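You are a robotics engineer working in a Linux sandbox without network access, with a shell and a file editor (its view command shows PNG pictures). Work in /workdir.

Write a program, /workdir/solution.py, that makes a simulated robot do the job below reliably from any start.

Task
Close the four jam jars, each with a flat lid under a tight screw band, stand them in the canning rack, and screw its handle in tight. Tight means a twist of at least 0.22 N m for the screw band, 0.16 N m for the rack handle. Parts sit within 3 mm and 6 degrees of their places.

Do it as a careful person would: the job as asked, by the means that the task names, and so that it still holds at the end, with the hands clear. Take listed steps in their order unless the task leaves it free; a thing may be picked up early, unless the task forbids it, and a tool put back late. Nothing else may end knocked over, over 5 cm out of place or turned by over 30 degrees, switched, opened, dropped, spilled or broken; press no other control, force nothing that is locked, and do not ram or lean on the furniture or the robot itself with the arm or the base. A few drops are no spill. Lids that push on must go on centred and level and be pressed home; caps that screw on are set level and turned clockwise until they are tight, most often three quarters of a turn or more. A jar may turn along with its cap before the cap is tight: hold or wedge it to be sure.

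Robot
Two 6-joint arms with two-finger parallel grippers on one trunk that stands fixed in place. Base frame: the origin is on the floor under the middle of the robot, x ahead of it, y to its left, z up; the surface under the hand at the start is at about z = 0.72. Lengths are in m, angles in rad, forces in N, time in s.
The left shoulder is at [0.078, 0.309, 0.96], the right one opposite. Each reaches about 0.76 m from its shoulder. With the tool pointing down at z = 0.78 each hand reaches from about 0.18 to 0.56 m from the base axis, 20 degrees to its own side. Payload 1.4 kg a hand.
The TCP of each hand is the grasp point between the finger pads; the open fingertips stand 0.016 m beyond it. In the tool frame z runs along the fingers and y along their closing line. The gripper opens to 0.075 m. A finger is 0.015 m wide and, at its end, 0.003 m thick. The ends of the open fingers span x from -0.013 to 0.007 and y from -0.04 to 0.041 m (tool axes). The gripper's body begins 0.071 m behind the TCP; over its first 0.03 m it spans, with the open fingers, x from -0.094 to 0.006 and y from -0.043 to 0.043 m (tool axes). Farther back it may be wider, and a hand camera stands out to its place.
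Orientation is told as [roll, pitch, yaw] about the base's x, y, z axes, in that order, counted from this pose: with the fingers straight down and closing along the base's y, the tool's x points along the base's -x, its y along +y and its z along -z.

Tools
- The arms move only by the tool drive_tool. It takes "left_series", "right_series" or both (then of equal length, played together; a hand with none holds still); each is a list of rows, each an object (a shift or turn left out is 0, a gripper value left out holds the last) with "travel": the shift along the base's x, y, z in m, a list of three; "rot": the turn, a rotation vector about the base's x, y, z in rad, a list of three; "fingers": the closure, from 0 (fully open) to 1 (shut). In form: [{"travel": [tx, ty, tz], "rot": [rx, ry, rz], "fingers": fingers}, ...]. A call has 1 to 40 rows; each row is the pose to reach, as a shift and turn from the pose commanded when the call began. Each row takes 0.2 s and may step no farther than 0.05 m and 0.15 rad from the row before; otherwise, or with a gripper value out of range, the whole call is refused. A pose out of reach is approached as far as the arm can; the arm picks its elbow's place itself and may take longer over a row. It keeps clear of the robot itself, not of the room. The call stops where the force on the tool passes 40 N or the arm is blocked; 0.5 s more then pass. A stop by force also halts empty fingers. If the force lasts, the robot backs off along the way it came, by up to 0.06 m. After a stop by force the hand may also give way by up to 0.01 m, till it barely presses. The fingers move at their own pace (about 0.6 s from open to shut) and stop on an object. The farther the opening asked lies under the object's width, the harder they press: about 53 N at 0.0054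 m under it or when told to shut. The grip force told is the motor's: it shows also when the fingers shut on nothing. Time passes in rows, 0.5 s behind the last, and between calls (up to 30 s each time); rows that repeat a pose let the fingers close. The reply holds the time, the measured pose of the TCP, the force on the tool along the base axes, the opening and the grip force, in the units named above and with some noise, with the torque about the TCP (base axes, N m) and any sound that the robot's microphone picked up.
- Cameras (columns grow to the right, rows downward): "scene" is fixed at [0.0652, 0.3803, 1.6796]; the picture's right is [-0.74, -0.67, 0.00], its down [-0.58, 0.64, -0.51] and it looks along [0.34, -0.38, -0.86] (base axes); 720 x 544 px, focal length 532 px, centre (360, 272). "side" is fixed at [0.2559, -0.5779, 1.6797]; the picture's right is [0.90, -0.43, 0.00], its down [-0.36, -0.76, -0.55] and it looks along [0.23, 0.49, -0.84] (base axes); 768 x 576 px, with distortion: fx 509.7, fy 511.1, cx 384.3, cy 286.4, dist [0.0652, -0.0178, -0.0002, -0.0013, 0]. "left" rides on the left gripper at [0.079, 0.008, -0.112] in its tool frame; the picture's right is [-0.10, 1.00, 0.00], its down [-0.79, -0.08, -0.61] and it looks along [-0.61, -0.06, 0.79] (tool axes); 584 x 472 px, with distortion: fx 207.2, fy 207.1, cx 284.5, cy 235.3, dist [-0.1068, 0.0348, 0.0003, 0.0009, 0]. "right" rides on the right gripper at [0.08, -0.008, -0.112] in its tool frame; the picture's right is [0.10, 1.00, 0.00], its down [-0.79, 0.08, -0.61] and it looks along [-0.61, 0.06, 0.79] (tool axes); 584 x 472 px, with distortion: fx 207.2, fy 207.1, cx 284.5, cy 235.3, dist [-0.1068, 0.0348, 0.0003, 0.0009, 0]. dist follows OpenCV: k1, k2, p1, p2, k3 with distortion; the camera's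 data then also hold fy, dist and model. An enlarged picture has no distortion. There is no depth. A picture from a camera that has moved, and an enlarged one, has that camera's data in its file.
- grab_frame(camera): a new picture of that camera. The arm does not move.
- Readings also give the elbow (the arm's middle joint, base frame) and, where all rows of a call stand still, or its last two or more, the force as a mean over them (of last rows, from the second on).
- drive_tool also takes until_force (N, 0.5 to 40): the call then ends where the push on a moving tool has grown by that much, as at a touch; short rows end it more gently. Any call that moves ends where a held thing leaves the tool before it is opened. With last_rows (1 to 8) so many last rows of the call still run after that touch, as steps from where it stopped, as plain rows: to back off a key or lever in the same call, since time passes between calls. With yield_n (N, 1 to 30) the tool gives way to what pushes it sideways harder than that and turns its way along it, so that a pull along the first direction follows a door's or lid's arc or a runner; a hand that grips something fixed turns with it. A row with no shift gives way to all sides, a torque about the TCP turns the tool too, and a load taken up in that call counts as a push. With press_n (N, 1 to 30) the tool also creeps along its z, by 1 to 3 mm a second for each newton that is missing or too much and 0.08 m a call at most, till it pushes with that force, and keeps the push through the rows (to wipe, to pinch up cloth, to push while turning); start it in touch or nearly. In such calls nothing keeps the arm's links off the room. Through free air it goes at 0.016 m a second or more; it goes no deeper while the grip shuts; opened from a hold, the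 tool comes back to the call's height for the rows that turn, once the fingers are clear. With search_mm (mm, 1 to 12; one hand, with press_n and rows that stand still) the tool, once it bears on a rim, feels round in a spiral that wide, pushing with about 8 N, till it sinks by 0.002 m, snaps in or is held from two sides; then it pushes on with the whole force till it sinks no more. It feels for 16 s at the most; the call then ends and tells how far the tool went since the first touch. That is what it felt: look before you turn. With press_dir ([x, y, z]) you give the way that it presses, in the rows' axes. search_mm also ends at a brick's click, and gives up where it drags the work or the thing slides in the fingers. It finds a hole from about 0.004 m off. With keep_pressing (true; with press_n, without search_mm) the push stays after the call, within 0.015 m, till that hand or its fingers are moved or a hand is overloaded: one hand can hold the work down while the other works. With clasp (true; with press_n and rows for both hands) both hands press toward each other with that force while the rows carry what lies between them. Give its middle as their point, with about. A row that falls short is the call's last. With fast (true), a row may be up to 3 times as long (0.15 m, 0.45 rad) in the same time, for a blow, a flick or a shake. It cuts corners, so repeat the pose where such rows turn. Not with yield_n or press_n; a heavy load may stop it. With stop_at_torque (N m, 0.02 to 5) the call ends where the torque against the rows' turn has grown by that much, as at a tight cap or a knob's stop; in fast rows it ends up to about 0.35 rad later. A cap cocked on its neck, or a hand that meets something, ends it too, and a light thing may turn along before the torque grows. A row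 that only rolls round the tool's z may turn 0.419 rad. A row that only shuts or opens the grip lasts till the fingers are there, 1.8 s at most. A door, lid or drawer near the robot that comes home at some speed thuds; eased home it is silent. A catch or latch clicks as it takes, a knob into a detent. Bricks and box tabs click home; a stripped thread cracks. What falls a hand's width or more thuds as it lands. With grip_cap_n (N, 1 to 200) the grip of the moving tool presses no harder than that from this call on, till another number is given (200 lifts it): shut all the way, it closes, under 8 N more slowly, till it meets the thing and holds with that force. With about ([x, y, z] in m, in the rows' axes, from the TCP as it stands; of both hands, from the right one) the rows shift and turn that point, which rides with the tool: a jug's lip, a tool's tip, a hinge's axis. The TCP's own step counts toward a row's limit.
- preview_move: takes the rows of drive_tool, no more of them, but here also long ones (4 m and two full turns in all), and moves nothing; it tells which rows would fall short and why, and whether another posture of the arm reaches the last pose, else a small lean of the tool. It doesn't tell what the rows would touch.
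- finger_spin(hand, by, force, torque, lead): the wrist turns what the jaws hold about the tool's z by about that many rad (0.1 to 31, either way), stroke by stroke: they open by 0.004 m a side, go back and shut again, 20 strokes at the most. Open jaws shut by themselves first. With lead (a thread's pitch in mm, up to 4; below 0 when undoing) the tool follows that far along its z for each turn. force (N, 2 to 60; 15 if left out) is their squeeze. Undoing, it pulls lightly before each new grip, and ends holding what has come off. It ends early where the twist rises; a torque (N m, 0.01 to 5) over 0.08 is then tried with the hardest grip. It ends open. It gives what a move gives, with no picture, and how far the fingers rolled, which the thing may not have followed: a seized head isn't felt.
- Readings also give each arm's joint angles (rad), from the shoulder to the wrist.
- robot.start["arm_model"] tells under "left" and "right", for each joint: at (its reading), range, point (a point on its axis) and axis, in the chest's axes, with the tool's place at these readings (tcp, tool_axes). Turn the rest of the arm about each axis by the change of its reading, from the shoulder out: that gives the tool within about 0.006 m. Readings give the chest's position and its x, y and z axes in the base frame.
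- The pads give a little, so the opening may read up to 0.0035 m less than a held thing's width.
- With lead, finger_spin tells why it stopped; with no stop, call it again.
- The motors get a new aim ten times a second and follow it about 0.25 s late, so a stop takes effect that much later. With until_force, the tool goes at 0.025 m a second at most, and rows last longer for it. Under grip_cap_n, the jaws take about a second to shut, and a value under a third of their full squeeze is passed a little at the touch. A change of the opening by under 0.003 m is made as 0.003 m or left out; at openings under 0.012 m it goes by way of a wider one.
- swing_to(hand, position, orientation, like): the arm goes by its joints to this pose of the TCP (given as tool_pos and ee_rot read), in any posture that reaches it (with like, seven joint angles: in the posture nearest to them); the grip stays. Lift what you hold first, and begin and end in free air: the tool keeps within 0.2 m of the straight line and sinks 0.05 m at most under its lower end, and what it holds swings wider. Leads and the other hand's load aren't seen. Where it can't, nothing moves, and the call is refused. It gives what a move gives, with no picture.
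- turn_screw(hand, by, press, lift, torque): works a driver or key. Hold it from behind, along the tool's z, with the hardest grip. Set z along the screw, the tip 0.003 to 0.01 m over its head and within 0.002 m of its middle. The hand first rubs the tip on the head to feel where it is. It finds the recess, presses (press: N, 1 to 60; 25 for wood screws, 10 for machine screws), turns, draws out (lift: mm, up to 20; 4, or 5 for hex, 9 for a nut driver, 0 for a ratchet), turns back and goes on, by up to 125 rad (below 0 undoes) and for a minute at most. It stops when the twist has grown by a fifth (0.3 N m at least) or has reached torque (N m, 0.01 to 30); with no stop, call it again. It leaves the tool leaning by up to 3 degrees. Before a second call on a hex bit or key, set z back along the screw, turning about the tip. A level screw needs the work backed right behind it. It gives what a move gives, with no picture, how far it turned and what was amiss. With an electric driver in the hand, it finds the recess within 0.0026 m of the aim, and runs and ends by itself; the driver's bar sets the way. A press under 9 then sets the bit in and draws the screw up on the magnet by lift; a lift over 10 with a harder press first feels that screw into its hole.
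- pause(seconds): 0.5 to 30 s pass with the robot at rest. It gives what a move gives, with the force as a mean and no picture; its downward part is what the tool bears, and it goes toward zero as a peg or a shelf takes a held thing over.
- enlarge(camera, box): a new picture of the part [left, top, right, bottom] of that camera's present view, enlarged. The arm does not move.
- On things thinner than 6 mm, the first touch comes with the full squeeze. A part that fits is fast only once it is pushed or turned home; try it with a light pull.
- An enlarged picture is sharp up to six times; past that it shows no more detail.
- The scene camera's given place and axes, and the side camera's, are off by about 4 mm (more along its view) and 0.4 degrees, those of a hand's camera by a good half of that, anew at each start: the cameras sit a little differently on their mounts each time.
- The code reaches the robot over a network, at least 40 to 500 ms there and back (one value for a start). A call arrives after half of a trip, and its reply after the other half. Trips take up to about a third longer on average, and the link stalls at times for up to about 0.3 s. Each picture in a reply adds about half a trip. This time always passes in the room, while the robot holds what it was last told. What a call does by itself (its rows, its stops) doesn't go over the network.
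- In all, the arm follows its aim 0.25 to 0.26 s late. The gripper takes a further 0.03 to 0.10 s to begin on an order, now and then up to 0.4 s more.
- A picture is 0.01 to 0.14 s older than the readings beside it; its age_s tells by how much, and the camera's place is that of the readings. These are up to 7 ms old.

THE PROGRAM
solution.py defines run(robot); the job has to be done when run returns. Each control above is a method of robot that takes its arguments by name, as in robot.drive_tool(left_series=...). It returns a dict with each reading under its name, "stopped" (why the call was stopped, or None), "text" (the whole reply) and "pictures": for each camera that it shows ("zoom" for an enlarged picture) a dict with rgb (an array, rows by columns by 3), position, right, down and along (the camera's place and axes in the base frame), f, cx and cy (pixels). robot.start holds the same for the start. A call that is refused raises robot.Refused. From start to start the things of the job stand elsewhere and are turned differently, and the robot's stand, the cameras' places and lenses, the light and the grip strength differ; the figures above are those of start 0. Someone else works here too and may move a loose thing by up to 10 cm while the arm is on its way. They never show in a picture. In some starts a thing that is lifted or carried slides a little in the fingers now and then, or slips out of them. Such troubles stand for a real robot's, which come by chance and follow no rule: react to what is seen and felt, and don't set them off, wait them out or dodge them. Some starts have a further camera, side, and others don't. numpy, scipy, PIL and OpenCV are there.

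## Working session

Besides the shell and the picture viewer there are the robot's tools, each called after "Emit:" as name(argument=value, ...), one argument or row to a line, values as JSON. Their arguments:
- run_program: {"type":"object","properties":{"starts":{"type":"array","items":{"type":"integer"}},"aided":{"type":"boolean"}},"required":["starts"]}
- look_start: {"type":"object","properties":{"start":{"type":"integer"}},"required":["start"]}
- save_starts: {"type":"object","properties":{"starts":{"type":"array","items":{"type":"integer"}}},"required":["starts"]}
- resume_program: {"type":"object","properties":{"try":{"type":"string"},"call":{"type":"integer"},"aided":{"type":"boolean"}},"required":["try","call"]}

Start 0 reads:
clock: 0.0
left_tool_pos: [0.2739, 0.4416, 0.996]
left_ee_rot: [0.01, 0.014, 0.004]
left_ft_force: [0.1, -0.8, 0.6]
left_ft_torque: [-0.03, -0.01, 0.02]
left_finger_gap: 0.075
left_gripper_force: 0.0
left_joint angles: [-0.494, 0.093, 0.0, 1.669, 1.389, 1.587, -0.49]
left_elbow: [0.099, 0.3212, 1.223]
right_tool_pos: [0.2472, -0.4808, 1.02]
right_ee_rot: [-0.01, -0.009, 0.0]
right_ft_force: [0.6, -0.6, 0.1]
right_ft_torque: [0.0, 0.04, 0.03]
right_finger_gap: 0.075
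right_gripper_force: 0.0
right_joint angles: [-0.661, 0.079, 0.0, 1.585, 1.464, 1.574, -0.661]
right_elbow: [0.092, -0.3251, 1.223]
chest position: [-0.0, 0.0, 0.96]
chest axes: [[1.0, -0.0002, 0.0], [0.0002, 1.0, 0.0], [0.0, 0.0, 1.0]]
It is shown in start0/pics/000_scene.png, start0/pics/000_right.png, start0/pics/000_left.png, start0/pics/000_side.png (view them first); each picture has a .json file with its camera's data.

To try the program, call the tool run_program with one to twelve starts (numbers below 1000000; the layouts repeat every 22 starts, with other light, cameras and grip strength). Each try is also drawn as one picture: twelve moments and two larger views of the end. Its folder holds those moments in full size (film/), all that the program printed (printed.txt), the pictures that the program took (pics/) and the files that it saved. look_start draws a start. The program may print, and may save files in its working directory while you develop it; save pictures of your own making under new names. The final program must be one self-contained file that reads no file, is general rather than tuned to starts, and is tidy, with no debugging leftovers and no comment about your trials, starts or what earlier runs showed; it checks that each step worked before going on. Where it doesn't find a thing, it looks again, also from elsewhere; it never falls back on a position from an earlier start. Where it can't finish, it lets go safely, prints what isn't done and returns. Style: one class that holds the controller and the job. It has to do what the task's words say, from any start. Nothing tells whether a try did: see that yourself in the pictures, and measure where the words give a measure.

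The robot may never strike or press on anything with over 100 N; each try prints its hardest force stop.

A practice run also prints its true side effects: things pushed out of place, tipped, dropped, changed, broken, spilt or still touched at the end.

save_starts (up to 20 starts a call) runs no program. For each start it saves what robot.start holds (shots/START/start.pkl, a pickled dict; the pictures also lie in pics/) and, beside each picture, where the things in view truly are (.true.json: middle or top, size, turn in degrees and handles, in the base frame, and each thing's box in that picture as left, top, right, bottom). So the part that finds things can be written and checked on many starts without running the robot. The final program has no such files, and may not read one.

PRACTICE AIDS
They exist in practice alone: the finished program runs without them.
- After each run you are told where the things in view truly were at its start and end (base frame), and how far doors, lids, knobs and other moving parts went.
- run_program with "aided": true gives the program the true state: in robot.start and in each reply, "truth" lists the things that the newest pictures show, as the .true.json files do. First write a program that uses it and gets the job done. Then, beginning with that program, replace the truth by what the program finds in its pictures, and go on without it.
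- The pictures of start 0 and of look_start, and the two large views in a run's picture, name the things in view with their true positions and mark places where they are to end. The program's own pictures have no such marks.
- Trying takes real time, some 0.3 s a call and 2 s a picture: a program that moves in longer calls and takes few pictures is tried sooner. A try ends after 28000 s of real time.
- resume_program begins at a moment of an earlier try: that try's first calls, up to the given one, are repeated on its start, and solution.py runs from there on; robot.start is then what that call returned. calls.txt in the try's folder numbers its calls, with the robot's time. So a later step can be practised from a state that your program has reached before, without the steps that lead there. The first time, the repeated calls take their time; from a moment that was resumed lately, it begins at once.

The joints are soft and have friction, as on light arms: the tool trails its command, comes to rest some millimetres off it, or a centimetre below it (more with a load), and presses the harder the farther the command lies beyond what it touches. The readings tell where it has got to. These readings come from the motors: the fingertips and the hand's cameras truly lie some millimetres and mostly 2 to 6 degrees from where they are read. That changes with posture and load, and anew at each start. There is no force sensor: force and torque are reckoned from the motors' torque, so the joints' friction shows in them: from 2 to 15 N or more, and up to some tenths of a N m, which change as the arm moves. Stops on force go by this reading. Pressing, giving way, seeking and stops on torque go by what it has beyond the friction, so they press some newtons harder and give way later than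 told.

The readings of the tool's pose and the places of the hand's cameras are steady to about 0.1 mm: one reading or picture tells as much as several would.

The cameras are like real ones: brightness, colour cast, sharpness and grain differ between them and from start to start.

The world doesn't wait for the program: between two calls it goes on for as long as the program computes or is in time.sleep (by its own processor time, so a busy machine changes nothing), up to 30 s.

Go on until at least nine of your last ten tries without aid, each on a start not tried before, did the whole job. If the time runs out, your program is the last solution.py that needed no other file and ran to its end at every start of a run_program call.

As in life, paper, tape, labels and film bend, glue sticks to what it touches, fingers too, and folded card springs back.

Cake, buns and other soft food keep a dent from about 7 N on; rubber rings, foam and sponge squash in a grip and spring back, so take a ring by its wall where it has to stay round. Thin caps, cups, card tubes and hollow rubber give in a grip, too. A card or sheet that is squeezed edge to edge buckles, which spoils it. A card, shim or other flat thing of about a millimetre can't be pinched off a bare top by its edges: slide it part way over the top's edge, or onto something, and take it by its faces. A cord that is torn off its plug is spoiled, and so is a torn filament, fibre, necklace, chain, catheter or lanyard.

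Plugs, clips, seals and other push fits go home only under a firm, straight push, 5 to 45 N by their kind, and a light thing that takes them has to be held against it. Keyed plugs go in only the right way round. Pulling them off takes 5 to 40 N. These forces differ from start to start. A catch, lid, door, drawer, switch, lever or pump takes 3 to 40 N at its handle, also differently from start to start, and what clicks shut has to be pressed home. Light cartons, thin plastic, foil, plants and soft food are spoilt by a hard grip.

```bash
cd /workdir; ls -laR . | head -60; nproc; free -g; python3 -c "import cv2, scipy, numpy; print(cv2.__version__, scipy.__version__, numpy.__version__)"; python3 --version
```

```text
.:
total 16
drwxr-xr-x  4 agent agent 4096 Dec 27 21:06 .
drwxr-xr-x 22 root  root  4096 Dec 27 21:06 ..
drwxr-xr-x  2 agent agent 4096 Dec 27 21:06 pics
drwxr-xr-x  3 agent agent 4096 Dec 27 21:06 start0

./pics:
total 8
drwxr-xr-x 2 agent agent 4096 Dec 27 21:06 .
drwxr-xr-x 4 agent agent 4096 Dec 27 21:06 ..

./start0:
total 12
drwxr-xr-x 3 agent agent 4096 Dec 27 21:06 .
drwxr-xr-x 4 agent agent 4096 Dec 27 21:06 ..
drwxr-xr-x 2 agent agent 4096 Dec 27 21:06 pics

./start0/pics:
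total 2128
drwxr-xr-x 2 agent agent   4096 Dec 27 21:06 .
drwxr-xr-x 3 agent agent   4096 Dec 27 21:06 ..
-rw-r--r-- 1 agent agent    270 Jan  1  1970 000_left.json
-rw-r--r-- 1 agent agent 340943 Jan  1  1970 000_left.png
-rw-r--r-- 1 agent agent    276 Jan  1  1970 000_right.json
-rw-r--r-- 1 agent agent 391834 Jan  1  1970 000_right.png
-rw-r--r-- 1 agent agent    197 Jan  1  1970 000_scene.json
-rw-r--r-- 1 agent agent 664036 Jan  1  1970 000_scene.png
-rw-r--r-- 1 agent agent    277 Jan  1  1970 000_side.json
-rw-r--r-- 1 agent agent 747553 Jan  1  1970 000_side.png
2
               total        used        free      shared  buff/cache   available
Mem:               3           0           3           0           0           3
Swap:              0           0           0
4.12.0 1.16.1 2.3.5
Python 3.13.15
```

View /workdir/start0/pics/000_scene.png

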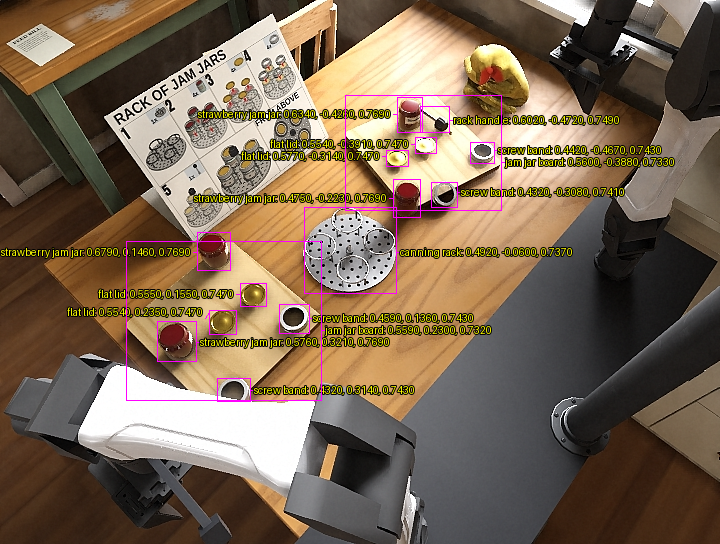

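View /workdir/start0/pics/000_side.png

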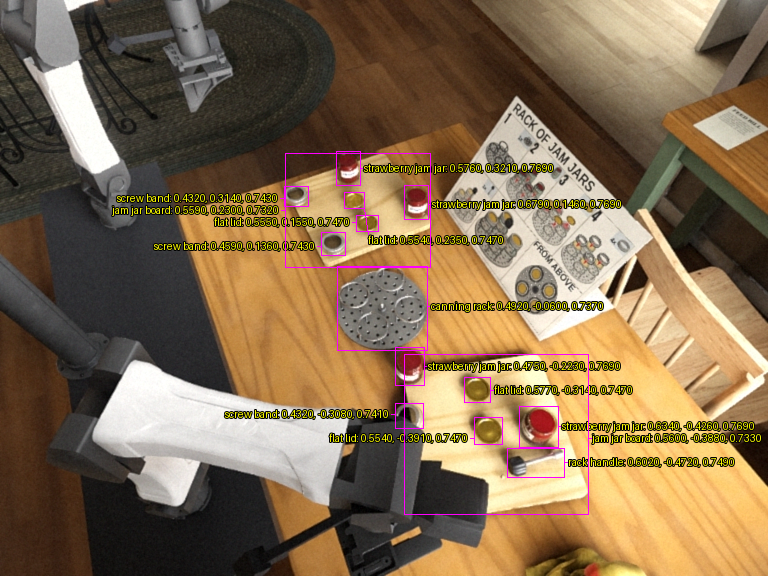

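View /workdir/start0/pics/000_left.png

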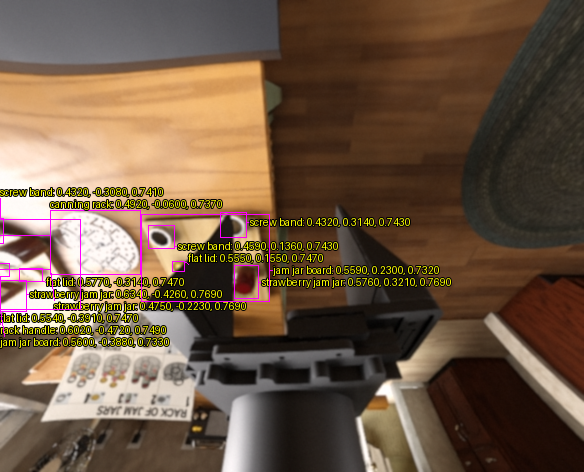

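View /workdir/start0/pics/000_right.png

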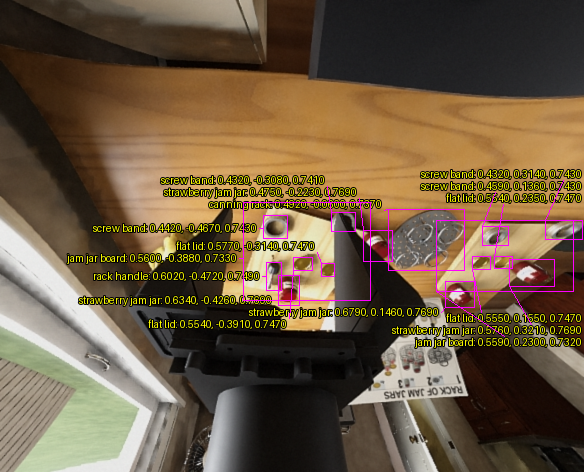

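Emit:
save_starts(
  starts=[0,1,2,3,4,5,6,7,8,9,10,11,12,13,14,15,16,17,18,19],
)

```text
shots/0: start.pkl, pics/000_scene.true.json, pics/000_right.true.json, pics/000_left.true.json, pics/000_side.true.json
shots/1: start.pkl, pics/000_scene.true.json, pics/000_right.true.json, pics/000_left.true.json, pics/000_side.true.json
shots/2: start.pkl, pics/000_scene.true.json, pics/000_right.true.json, pics/000_left.true.json, pics/000_side.true.json
shots/3: start.pkl, pics/000_scene.true.json, pics/000_right.true.json, pics/000_left.true.json, pics/000_side.true.json
shots/4: start.pkl, pics/000_scene.true.json, pics/000_right.true.json, pics/000_left.true.json, pics/000_side.true.json
shots/5: start.pkl, pics/000_scene.true.json, pics/000_right.true.json, pics/000_left.true.json, pics/000_side.true.json
shots/6: start.pkl, pics/000_scene.true.json, pics/000_right.true.json, pics/000_left.true.json, pics/000_side.true.json
shots/7: start.pkl, pics/000_scene.true.json, pics/000_right.true.json, pics/000_left.true.json, pics/000_side.true.json
shots/8: start.pkl, pics/000_scene.true.json, pics/000_right.true.json, pics/000_left.true.json, pics/000_side.true.json
shots/9: start.pkl, pics/000_scene.true.json, pics/000_right.true.json, pics/000_left.true.json, pics/000_side.true.json
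shots/10: start.pkl, pics/000_scene.true.json, pics/000_right.true.json, pics/000_left.true.json, pics/000_side.true.json
shots/11: start.pkl, pics/000_scene.true.json, pics/000_right.true.json, pics/000_left.true.json, pics/000_side.true.json
shots/12: start.pkl, pics/000_scene.true.json, pics/000_right.true.json, pics/000_left.true.json, pics/000_side.true.json
shots/13: start.pkl, pics/000_scene.true.json, pics/000_right.true.json, pics/000_left.true.json, pics/000_side.true.json
shots/14: start.pkl, pics/000_scene.true.json, pics/000_right.true.json, pics/000_left.true.json, pics/000_side.true.json
shots/15: start.pkl, pics/000_scene.true.json, pics/000_right.true.json, pics/000_left.true.json, pics/000_side.true.json
shots/16: start.pkl, pics/000_scene.true.json, pics/000_right.true.json, pics/000_left.true.json, pics/000_side.true.json
shots/17: start.pkl, pics/000_scene.true.json, pics/000_right.true.json, pics/000_left.true.json, pics/000_side.true.json
shots/18: start.pkl, pics/000_scene.true.json, pics/000_right.true.json, pics/000_left.true.json, pics/000_side.true.json
shots/19: start.pkl, pics/000_scene.true.json, pics/000_right.true.json, pics/000_left.true.json, pics/000_side.true.json
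```

```bash
cd /workdir; cat start0/pics/*.json; ls -R shots | head -40
```

```text
{"position": [0.1959, 0.4484, 1.1089], "right": [0.0956, 0.9954, 0.0085], "down": [0.7958, -0.0815, 0.6], "along": [0.598, -0.0505, -0.8], "f": 207.2, "cx": 284.5, "cy": 235.3, "fy": 207.1, "dist": [-0.1068, 0.0348, 0.0003, 0.0009, 0], "model": "radial", "age_s": 0.038}{"position": [0.1667, -0.4877, 1.1314], "right": [-0.0959, 0.9953, -0.0116], "down": [0.7818, 0.0826, 0.618], "along": [0.616, 0.0503, -0.7861], "f": 207.2, "cx": 284.5, "cy": 235.3, "fy": 207.1, "dist": [-0.1068, 0.0348, 0.0003, 0.0009, 0], "model": "radial", "age_s": 0.019}{"position": [0.0652, 0.3803, 1.6796], "right": [-0.7406, -0.6719, 0.0], "down": [-0.5785, 0.6376, -0.5087], "along": [0.3418, -0.3767, -0.861], "f": 532.1, "cx": 360.0, "cy": 272.0, "age_s": 0.02}{"position": [0.2559, -0.5779, 1.6797], "right": [0.9049, -0.4257, 0.0], "down": [-0.3569, -0.7587, -0.545], "along": [0.232, 0.4931, -0.8385], "f": 509.7, "cx": 384.3, "cy": 286.4, "fy": 511.1, "dist": [0.0652, -0.0178, -0.0002, -0.0013, 0], "model": "radial", "age_s": 0.024}shots:
0
1
10
11
12
13
14
15
16
17
18
19
2
3
4
5
6
7
8
9

shots/0:
pics
start.pkl

shots/0/pics:
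000_left.json
000_left.png
000_left.true.json
000_right.json
000_right.png
000_right.true.json
000_scene.json
000_scene.png
000_scene.true.json
000_side.json
000_side.png
000_side.true.json
```

Emit:
save_starts(
  starts=[20,21,22,23,24,25,26,27,28,29,30,31,32,33,34,35,36,37,38,39],
)

```text
shots/20: start.pkl, pics/000_scene.true.json, pics/000_right.true.json, pics/000_left.true.json, pics/000_side.true.json
shots/21: start.pkl, pics/000_scene.true.json, pics/000_right.true.json, pics/000_left.true.json, pics/000_side.true.json
shots/22: start.pkl, pics/000_scene.true.json, pics/000_right.true.json, pics/000_left.true.json, pics/000_side.true.json
shots/23: start.pkl, pics/000_scene.true.json, pics/000_right.true.json, pics/000_left.true.json, pics/000_side.true.json
shots/24: start.pkl, pics/000_scene.true.json, pics/000_right.true.json, pics/000_left.true.json, pics/000_side.true.json
shots/25: start.pkl, pics/000_scene.true.json, pics/000_right.true.json, pics/000_left.true.json, pics/000_side.true.json
shots/26: start.pkl, pics/000_scene.true.json, pics/000_right.true.json, pics/000_left.true.json, pics/000_side.true.json
shots/27: start.pkl, pics/000_scene.true.json, pics/000_right.true.json, pics/000_left.true.json, pics/000_side.true.json
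shots/28: start.pkl, pics/000_scene.true.json, pics/000_right.true.json, pics/000_left.true.json, pics/000_side.true.json
shots/29: start.pkl, pics/000_scene.true.json, pics/000_right.true.json, pics/000_left.true.json, pics/000_side.true.json
shots/30: start.pkl, pics/000_scene.true.json, pics/000_right.true.json, pics/000_left.true.json, pics/000_side.true.json
shots/31: start.pkl, pics/000_scene.true.json, pics/000_right.true.json, pics/000_left.true.json, pics/000_side.true.json
shots/32: start.pkl, pics/000_scene.true.json, pics/000_right.true.json, pics/000_left.true.json, pics/000_side.true.json
shots/33: start.pkl, pics/000_scene.true.json, pics/000_right.true.json, pics/000_left.true.json, pics/000_side.true.json
shots/34: start.pkl, pics/000_scene.true.json, pics/000_right.true.json, pics/000_left.true.json, pics/000_side.true.json
shots/35: start.pkl, pics/000_scene.true.json, pics/000_right.true.json, pics/000_left.true.json, pics/000_side.true.json
shots/36: start.pkl, pics/000_scene.true.json, pics/000_right.true.json, pics/000_left.true.json, pics/000_side.true.json
shots/37: start.pkl, pics/000_scene.true.json, pics/000_right.true.json, pics/000_left.true.json, pics/000_side.true.json
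shots/38: start.pkl, pics/000_scene.true.json, pics/000_right.true.json, pics/000_left.true.json, pics/000_side.true.json
shots/39: start.pkl, pics/000_scene.true.json, pics/000_right.true.json, pics/000_left.true.json, pics/000_side.true.json
```

```bash
cd /workdir; cat shots/0/pics/000_scene.true.json; python3 -c "
import pickle
s=pickle.load(open('shots/0/start.pkl','rb'))
for k,v in s.items():
    if k=='pictures':
        for c,p in v.items(): print(c,{a:(b if a!='rgb' else b.shape) for a,b in p.items()})
    else: print(k,repr(v))
"
```

```text
{"time_s": 0.0, "things": [{"name": "canning rack", "centre": [0.492, -0.06, 0.737], "size": [0.196, 0.196, 0.035], "yaw": -177.0, "tilt": 0, "foot_top_z": [0.72, 0.755], "box": [304, 207, 396, 293]}, {"name": "strawberry jam jar", "centre": [0.679, 0.146, 0.769], "size": [0.056, 0.056, 0.066], "yaw": -15.0, "tilt": 0, "foot_top_z": [0.736, 0.802], "box": [197, 232, 230, 270]}, {"name": "flat lid", "centre": [0.555, 0.155, 0.747], "size": [0.05, 0.05, 0.004], "yaw": -89.0, "tilt": 0, "foot_top_z": [0.745, 0.749], "box": [240, 283, 266, 306]}, {"name": "strawberry jam jar", "centre": [0.576, 0.321, 0.769], "size": [0.056, 0.056, 0.066], "yaw": -4.0, "tilt": 0, "foot_top_z": [0.736, 0.802], "box": [157, 321, 196, 361]}, {"name": "flat lid", "centre": [0.554, 0.235, 0.747], "size": [0.05, 0.05, 0.004], "yaw": -89.0, "tilt": 0, "foot_top_z": [0.745, 0.749], "box": [209, 310, 236, 334]}, {"name": "strawberry jam jar", "centre": [0.634, -0.426, 0.769], "size": [0.056, 0.056, 0.066], "yaw": -111.0, "tilt": 0, "foot_top_z": [0.736, 0.802], "box": [397, 97, 422, 132]}, {"name": "flat lid", "centre": [0.577, -0.314, 0.747], "size": [0.05, 0.05, 0.004], "yaw": -106.0, "tilt": 0, "foot_top_z": [0.745, 0.749], "box": [386, 150, 408, 166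]}, {"name": "strawberry jam jar", "centre": [0.475, -0.223, 0.769], "size": [0.056, 0.056, 0.066], "yaw": -42.0, "tilt": 0, "foot_top_z": [0.736, 0.802], "box": [393, 179, 420, 217]}, {"name": "flat lid", "centre": [0.554, -0.391, 0.747], "size": [0.05, 0.05, 0.004], "yaw": -106.0, "tilt": 0, "foot_top_z": [0.745, 0.749], "box": [415, 137, 436, 153]}, {"name": "screw band", "centre": [0.459, 0.136, 0.743], "size": [0.057, 0.057, 0.014], "yaw": -18.0, "tilt": 0, "foot_top_z": [0.736, 0.75], "box": [279, 304, 309, 333]}, {"name": "screw band", "centre": [0.432, 0.314, 0.743], "size": [0.057, 0.057, 0.014], "yaw": 22.0, "tilt": 0, "foot_top_z": [0.736, 0.75], "box": [217, 378, 250, 401]}, {"name": "screw band", "centre": [0.442, -0.467, 0.743], "size": [0.057, 0.057, 0.014], "yaw": -46.0, "tilt": 0, "foot_top_z": [0.736, 0.75], "box": [470, 142, 494, 163]}, {"name": "screw band", "centre": [0.432, -0.308, 0.741], "size": [0.057, 0.057, 0.014], "yaw": -45.0, "tilt": 31, "foot_top_z": [0.715, 0.766], "box": [431, 182, 457, 207]}, {"name": "rack handle", "centre": [0.602, -0.472, 0.749], "size": [0.032, 0.032, 0.102], "yaw": 75.0, "tilt": 84, "foot_top_z": [0.722, 0.777], "box": [420, 106, 449, 132]}, {"name": "jam jar board", "centre": [0.56, -0.388, 0.733], "size": [0.27, 0.28, 0.027], "yaw": -106.0, "tilt": 0, "foot_top_z": [0.72, 0.747], "box": [345, 95, 501, 210]}, {"name": "jam jar board", "centre": [0.559, 0.23, 0.732], "size": [0.27, 0.28, 0.025], "yaw": -89.0, "tilt": 0, "foot_top_z": [0.72, 0.745], "box": [126, 241, 321, 400]}]}stopped None
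text 'clock: 0.0\nleft_tool_pos: [0.2739, 0.4416, 0.996]\nleft_ee_rot: [0.01, 0.014, 0.004]\nleft_ft_force: [0.1, -0.8, 0.6]\nleft_ft_torque: [-0.03, -0.01, 0.02]\nleft_finger_gap: 0.075\nleft_gripper_force: 0.0\nleft_joint angles: [-0.494, 0.093, 0.0, 1.669, 1.389, 1.587, -0.49]\nleft_elbow: [0.099, 0.3212, 1.223]\nright_tool_pos: [0.2472, -0.4808, 1.02]\nright_ee_rot: [-0.01, -0.009, 0.0]\nright_ft_force: [0.6, -0.6, 0.1]\nright_ft_torque: [0.0, 0.04, 0.03]\nright_finger_gap: 0.075\nright_gripper_force: 0.0\nright_joint angles: [-0.661, 0.079, 0.0, 1.585, 1.464, 1.574, -0.661]\nright_elbow: [0.092, -0.3251, 1.223]\nchest position: [-0.0, 0.0, 0.96]\nchest axes: [[1.0, -0.0002, 0.0], [0.0002, 1.0, 0.0], [0.0, 0.0, 1.0]]'
clock 0.0
left_tool_pos [0.2739, 0.4416, 0.996]
left_ee_rot [0.01, 0.014, 0.004]
left_ft_force [0.1, -0.8, 0.6]
left_ft_torque [-0.03, -0.01, 0.02]
left_finger_gap 0.075
left_gripper_force 0.0
left_joint angles [-0.494, 0.093, 0.0, 1.669, 1.389, 1.587, -0.49]
left_elbow [0.099, 0.3212, 1.223]
right_tool_pos [0.2472, -0.4808, 1.02]
right_ee_rot [-0.01, -0.009, 0.0]
right_ft_force [0.6, -0.6, 0.1]
right_ft_torque [0.0, 0.04, 0.03]
right_finger_gap 0.075
right_gripper_force 0.0
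right_joint angles [-0.661, 0.079, 0.0, 1.585, 1.464, 1.574, -0.661]
right_elbow [0.092, -0.3251, 1.223]
chest position [-0.0, 0.0, 0.96]
chest axes [[1.0, -0.0002, 0.0], [0.0002, 1.0, 0.0], [0.0, 0.0, 1.0]]
scene {'position': array([0.0652, 0.3803, 1.6796]), 'right': array([-0.7406, -0.6719,  0.    ]), 'down': array([-0.5785,  0.6376, -0.5087]), 'along': array([ 0.3418, -0.3767, -0.861 ]), 'f': 532.1, 'cx': 360.0, 'cy': 272.0, 'age_s': 0.02, 'rgb': (544, 720, 3)}
right {'position': array([ 0.1667, -0.4877,  1.1314]), 'right': array([-0.0959,  0.9953, -0.0116]), 'down': array([0.7818, 0.0826, 0.618 ]), 'along': array([ 0.616 ,  0.0503, -0.7861]), 'f': 207.2, 'cx': 284.5, 'cy': 235.3, 'fy': 207.1, 'dist': array([-0.1068,  0.0348,  0.0003,  0.0009,  0.    ]), 'model': 'radial', 'age_s': 0.019, 'rgb': (472, 584, 3)}
left {'position': array([0.1959, 0.4484, 1.1089]), 'right': array([0.0956, 0.9954, 0.0085]), 'down': array([ 0.7958, -0.0815,  0.6   ]), 'along': array([ 0.598 , -0.0505, -0.8   ]), 'f': 207.2, 'cx': 284.5, 'cy': 235.3, 'fy': 207.1, 'dist': array([-0.1068,  0.0348,  0.0003,  0.0009,  0.    ]), 'model': 'radial', 'age_s': 0.038, 'rgb': (472, 584, 3)}
side {'position': array([ 0.2559, -0.5779,  1.6797]), 'right': array([ 0.9049, -0.4257,  0.    ]), 'down': array([-0.3569, -0.7587, -0.545 ]), 'along': array([ 0.232 ,  0.4931, -0.8385]), 'f': 509.7, 'cx': 384.3, 'cy': 286.4, 'fy': 511.1, 'dist': array([ 0.0652, -0.0178, -0.0002, -0.0013,  0.    ]), 'model': 'radial', 'age_s': 0.024, 'rgb': (576, 768, 3)}
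arm_model {'left': {'at': [-0.4941, 0.0918, 0.0, 1.66923, 1.38858, 1.58598, -0.49079], 'range': [[-2.58309, 3.01942], [-1.53589, 2.05949], [0.0, 0.0], [0.03491, 3.05433], [-1.53589, 1.53589], [0.03491, 3.10669], [-2.05949, 2.05949]], 'point': [[0.06, 0.3, -0.0409], [0.0776, 0.3095, 0.0], [0.0776, 0.3095, 0.0], [0.0989, 0.3209, 0.2629], [0.3207, 0.4404, 0.2755], [0.3549, 0.4589, 0.2012], [0.3197, 0.4405, 0.1662]], 'axis': [[0.0, 0.0, -1.0], [-0.4743, 0.8804, 0.0], [0.0, 0.0, 0.0], [-0.4743, 0.8804, 0.0], [-0.4743, 0.8804, 0.0], [0.8803, 0.4743, -0.0079], [0.0142, -0.0097, 0.9999]], 'slides': [False, False, False, False, False, False, False], 'tcp': [0.2738, 0.4416, 0.0359], 'tool_axes': [[-0.9999, -0.0033, 0.0142], [-0.0032, 0.9999, 0.0097], [-0.0142, 0.0097, -0.9999]]}, 'right': {'at': [-0.662, 0.07837, 0.0, 1.58441, 1.46485, 1.57394, -0.66165], 'range': [[-2.58309, 3.01942], [-1.53589, 2.05949], [0.0, 0.0], [0.03491, 3.05433], [-1.53589, 1.53589], [0.03491, 3.10669], [-2.05949, 2.05949]], 'point': [[0.06, -0.3, -0.0409], [0.0758, -0.3123, 0.0], [0.0758, -0.3123, 0.0], [0.0921, -0.325, 0.2632], [0.2889, -0.4783, 0.3004], [0.3208, -0.5033, 0.227], [0.29, -0.4794, 0.1911]], 'axis': [[0.0, 0.0, 1.0], [0.6147, 0.7888, 0.0], [0.0, 0.0, 0.0], [0.6147, 0.7888, 0.0], [0.6147, 0.7888, 0.0], [-0.7887, 0.6147, -0.0139], [0.009, -0.011, -0.9999]], 'slides': [False, False, False, False, False, False, False], 'tcp': [0.2472, -0.4808, 0.0598], 'tool_axes': [[-1.0, 0.0004, -0.009], [0.0005, 0.9999, -0.011], [0.009, -0.011, -0.9999]]}}
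```

```bash
cd /workdir; cat > /tmp/a.py <<'E'
import json,glob,pickle
for s in range(22):
    th={}
    for f in glob.glob(f'shots/{s}/pics/*.true.json'):
        for t in json.load(open(f))['things']:
            th[(t['name'],tuple(t['centre']))]=t
    st=pickle.load(open(f'shots/{s}/start.pkl','rb'))
    print('== start',s,list(st['pictures']), st['left_tool_pos'], st['right_tool_pos'], st['chest position'], st['pictures']['scene']['position'])
    for k in sorted(th):
        t=th[k]; print('   ',t['name'],t['centre'],t['size'],t['yaw'],t['tilt'],t['foot_top_z'], {a:b for a,b in t.items() if a not in ('name','centre','size','yaw','tilt','foot_top_z','box')} or '')
E
python3 /tmp/a.py | head -200
```

```text
== start 0 ['scene', 'right', 'left', 'side'] [0.2739, 0.4416, 0.996] [0.2472, -0.4808, 1.02] [-0.0, 0.0, 0.96] [0.0652 0.3803 1.6796]
    canning rack [0.492, -0.06, 0.737] [0.196, 0.196, 0.035] -177.0 0 [0.72, 0.755] 
    flat lid [0.554, -0.391, 0.747] [0.05, 0.05, 0.004] -106.0 0 [0.745, 0.749] 
    flat lid [0.554, 0.235, 0.747] [0.05, 0.05, 0.004] -89.0 0 [0.745, 0.749] 
    flat lid [0.555, 0.155, 0.747] [0.05, 0.05, 0.004] -89.0 0 [0.745, 0.749] 
    flat lid [0.577, -0.314, 0.747] [0.05, 0.05, 0.004] -106.0 0 [0.745, 0.749] 
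    jam jar board [0.559, 0.23, 0.732] [0.27, 0.28, 0.025] -89.0 0 [0.72, 0.745] 
    jam jar board [0.56, -0.388, 0.733] [0.27, 0.28, 0.027] -106.0 0 [0.72, 0.747] 
    rack handle [0.602, -0.472, 0.749] [0.032, 0.032, 0.102] 75.0 84 [0.722, 0.777] 
    screw band [0.432, -0.308, 0.741] [0.057, 0.057, 0.014] -45.0 31 [0.715, 0.766] 
    screw band [0.432, 0.314, 0.743] [0.057, 0.057, 0.014] 22.0 0 [0.736, 0.75] 
    screw band [0.442, -0.467, 0.743] [0.057, 0.057, 0.014] -46.0 0 [0.736, 0.75] 
    screw band [0.459, 0.136, 0.743] [0.057, 0.057, 0.014] -18.0 0 [0.736, 0.75] 
    strawberry jam jar [0.475, -0.223, 0.769] [0.056, 0.056, 0.066] -42.0 0 [0.736, 0.802] 
    strawberry jam jar [0.576, 0.321, 0.769] [0.056, 0.056, 0.066] -4.0 0 [0.736, 0.802] 
    strawberry jam jar [0.634, -0.426, 0.769] [0.056, 0.056, 0.066] -111.0 0 [0.736, 0.802] 
    strawberry jam jar [0.679, 0.146, 0.769] [0.056, 0.056, 0.066] -15.0 0 [0.736, 0.802] 
== start 1 ['scene', 'right', 'left', 'side'] [0.3278, 0.073, 0.9387] [0.3037, -0.5524, 0.9389] [0.0001, 0.0001, 0.9601] [ 0.253  -0.6267  1.6522]
    canning rack [0.499, -0.079, 0.737] [0.196, 0.196, 0.035] 5.0 0 [0.72, 0.755] 
    flat lid [0.554, -0.366, 0.747] [0.05, 0.05, 0.004] -92.0 0 [0.745, 0.749] 
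    flat lid [0.557, -0.286, 0.747] [0.05, 0.05, 0.004] -92.0 0 [0.745, 0.749] 
    flat lid [0.557, 0.248, 0.747] [0.05, 0.05, 0.004] -88.0 0 [0.745, 0.749] 
    flat lid [0.559, 0.168, 0.747] [0.05, 0.05, 0.004] -88.0 0 [0.745, 0.749] 
    jam jar board [0.562, 0.243, 0.732] [0.27, 0.28, 0.025] -88.0 0 [0.72, 0.745] 
    rack handle [0.654, -0.447, 0.749] [0.032, 0.032, 0.102] -117.0 84 [0.728, 0.77] 
    screw band [0.404, -0.263, 0.737] [0.057, 0.057, 0.014] 129.0 21 [0.716, 0.757] 
    screw band [0.41, 0.298, 0.739] [0.057, 0.057, 0.014] -115.0 26 [0.715, 0.762] 
    screw band [0.412, -0.386, 0.741] [0.057, 0.057, 0.014] 136.0 32 [0.714, 0.768] 
    screw band [0.445, 0.159, 0.743] [0.057, 0.057, 0.014] -16.0 0 [0.736, 0.75] 
    strawberry jam jar [0.644, -0.37, 0.769] [0.056, 0.056, 0.066] -52.0 0 [0.736, 0.802] 
    strawberry jam jar [0.646, 0.337, 0.769] [0.056, 0.056, 0.066] 113.0 0 [0.736, 0.802] 
    strawberry jam jar [0.647, -0.29, 0.769] [0.056, 0.056, 0.066] -77.0 0 [0.736, 0.802] 
    strawberry jam jar [0.686, -0.055, 0.753] [0.056, 0.056, 0.066] 7.0 0 [0.72, 0.786] Traceback (most recent call last):
  File "/tmp/a.py", line 10, in <module>
    t=th[k]; print('   ',t['name'],t['centre'],t['size'],t['yaw'],t['tilt'],t['foot_top_z'], {a:b for a,b in t.items() if a not in ('name','centre','size','yaw','tilt','foot_top_z','box')} or '')
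                                               ~^^^^^^^^
KeyError: 'size'
```

```bash
cd /workdir; mkdir -p v; python3 -c "
import pickle,cv2,numpy as np
for g in range(0,24,6):
    ims=[pickle.load(open(f'shots/{s}/start.pkl','rb'))['pictures']['scene']['rgb'] for s in range(g,g+6)]
    ims=[cv2.resize(i,(720,544)) for i in ims]
    m=np.vstack([np.hstack(ims[:3]),np.hstack(ims[3:])])
    cv2.imwrite(f'v/scene{g}.png',m[...,::-1])
"
```

```text
(no output)
```

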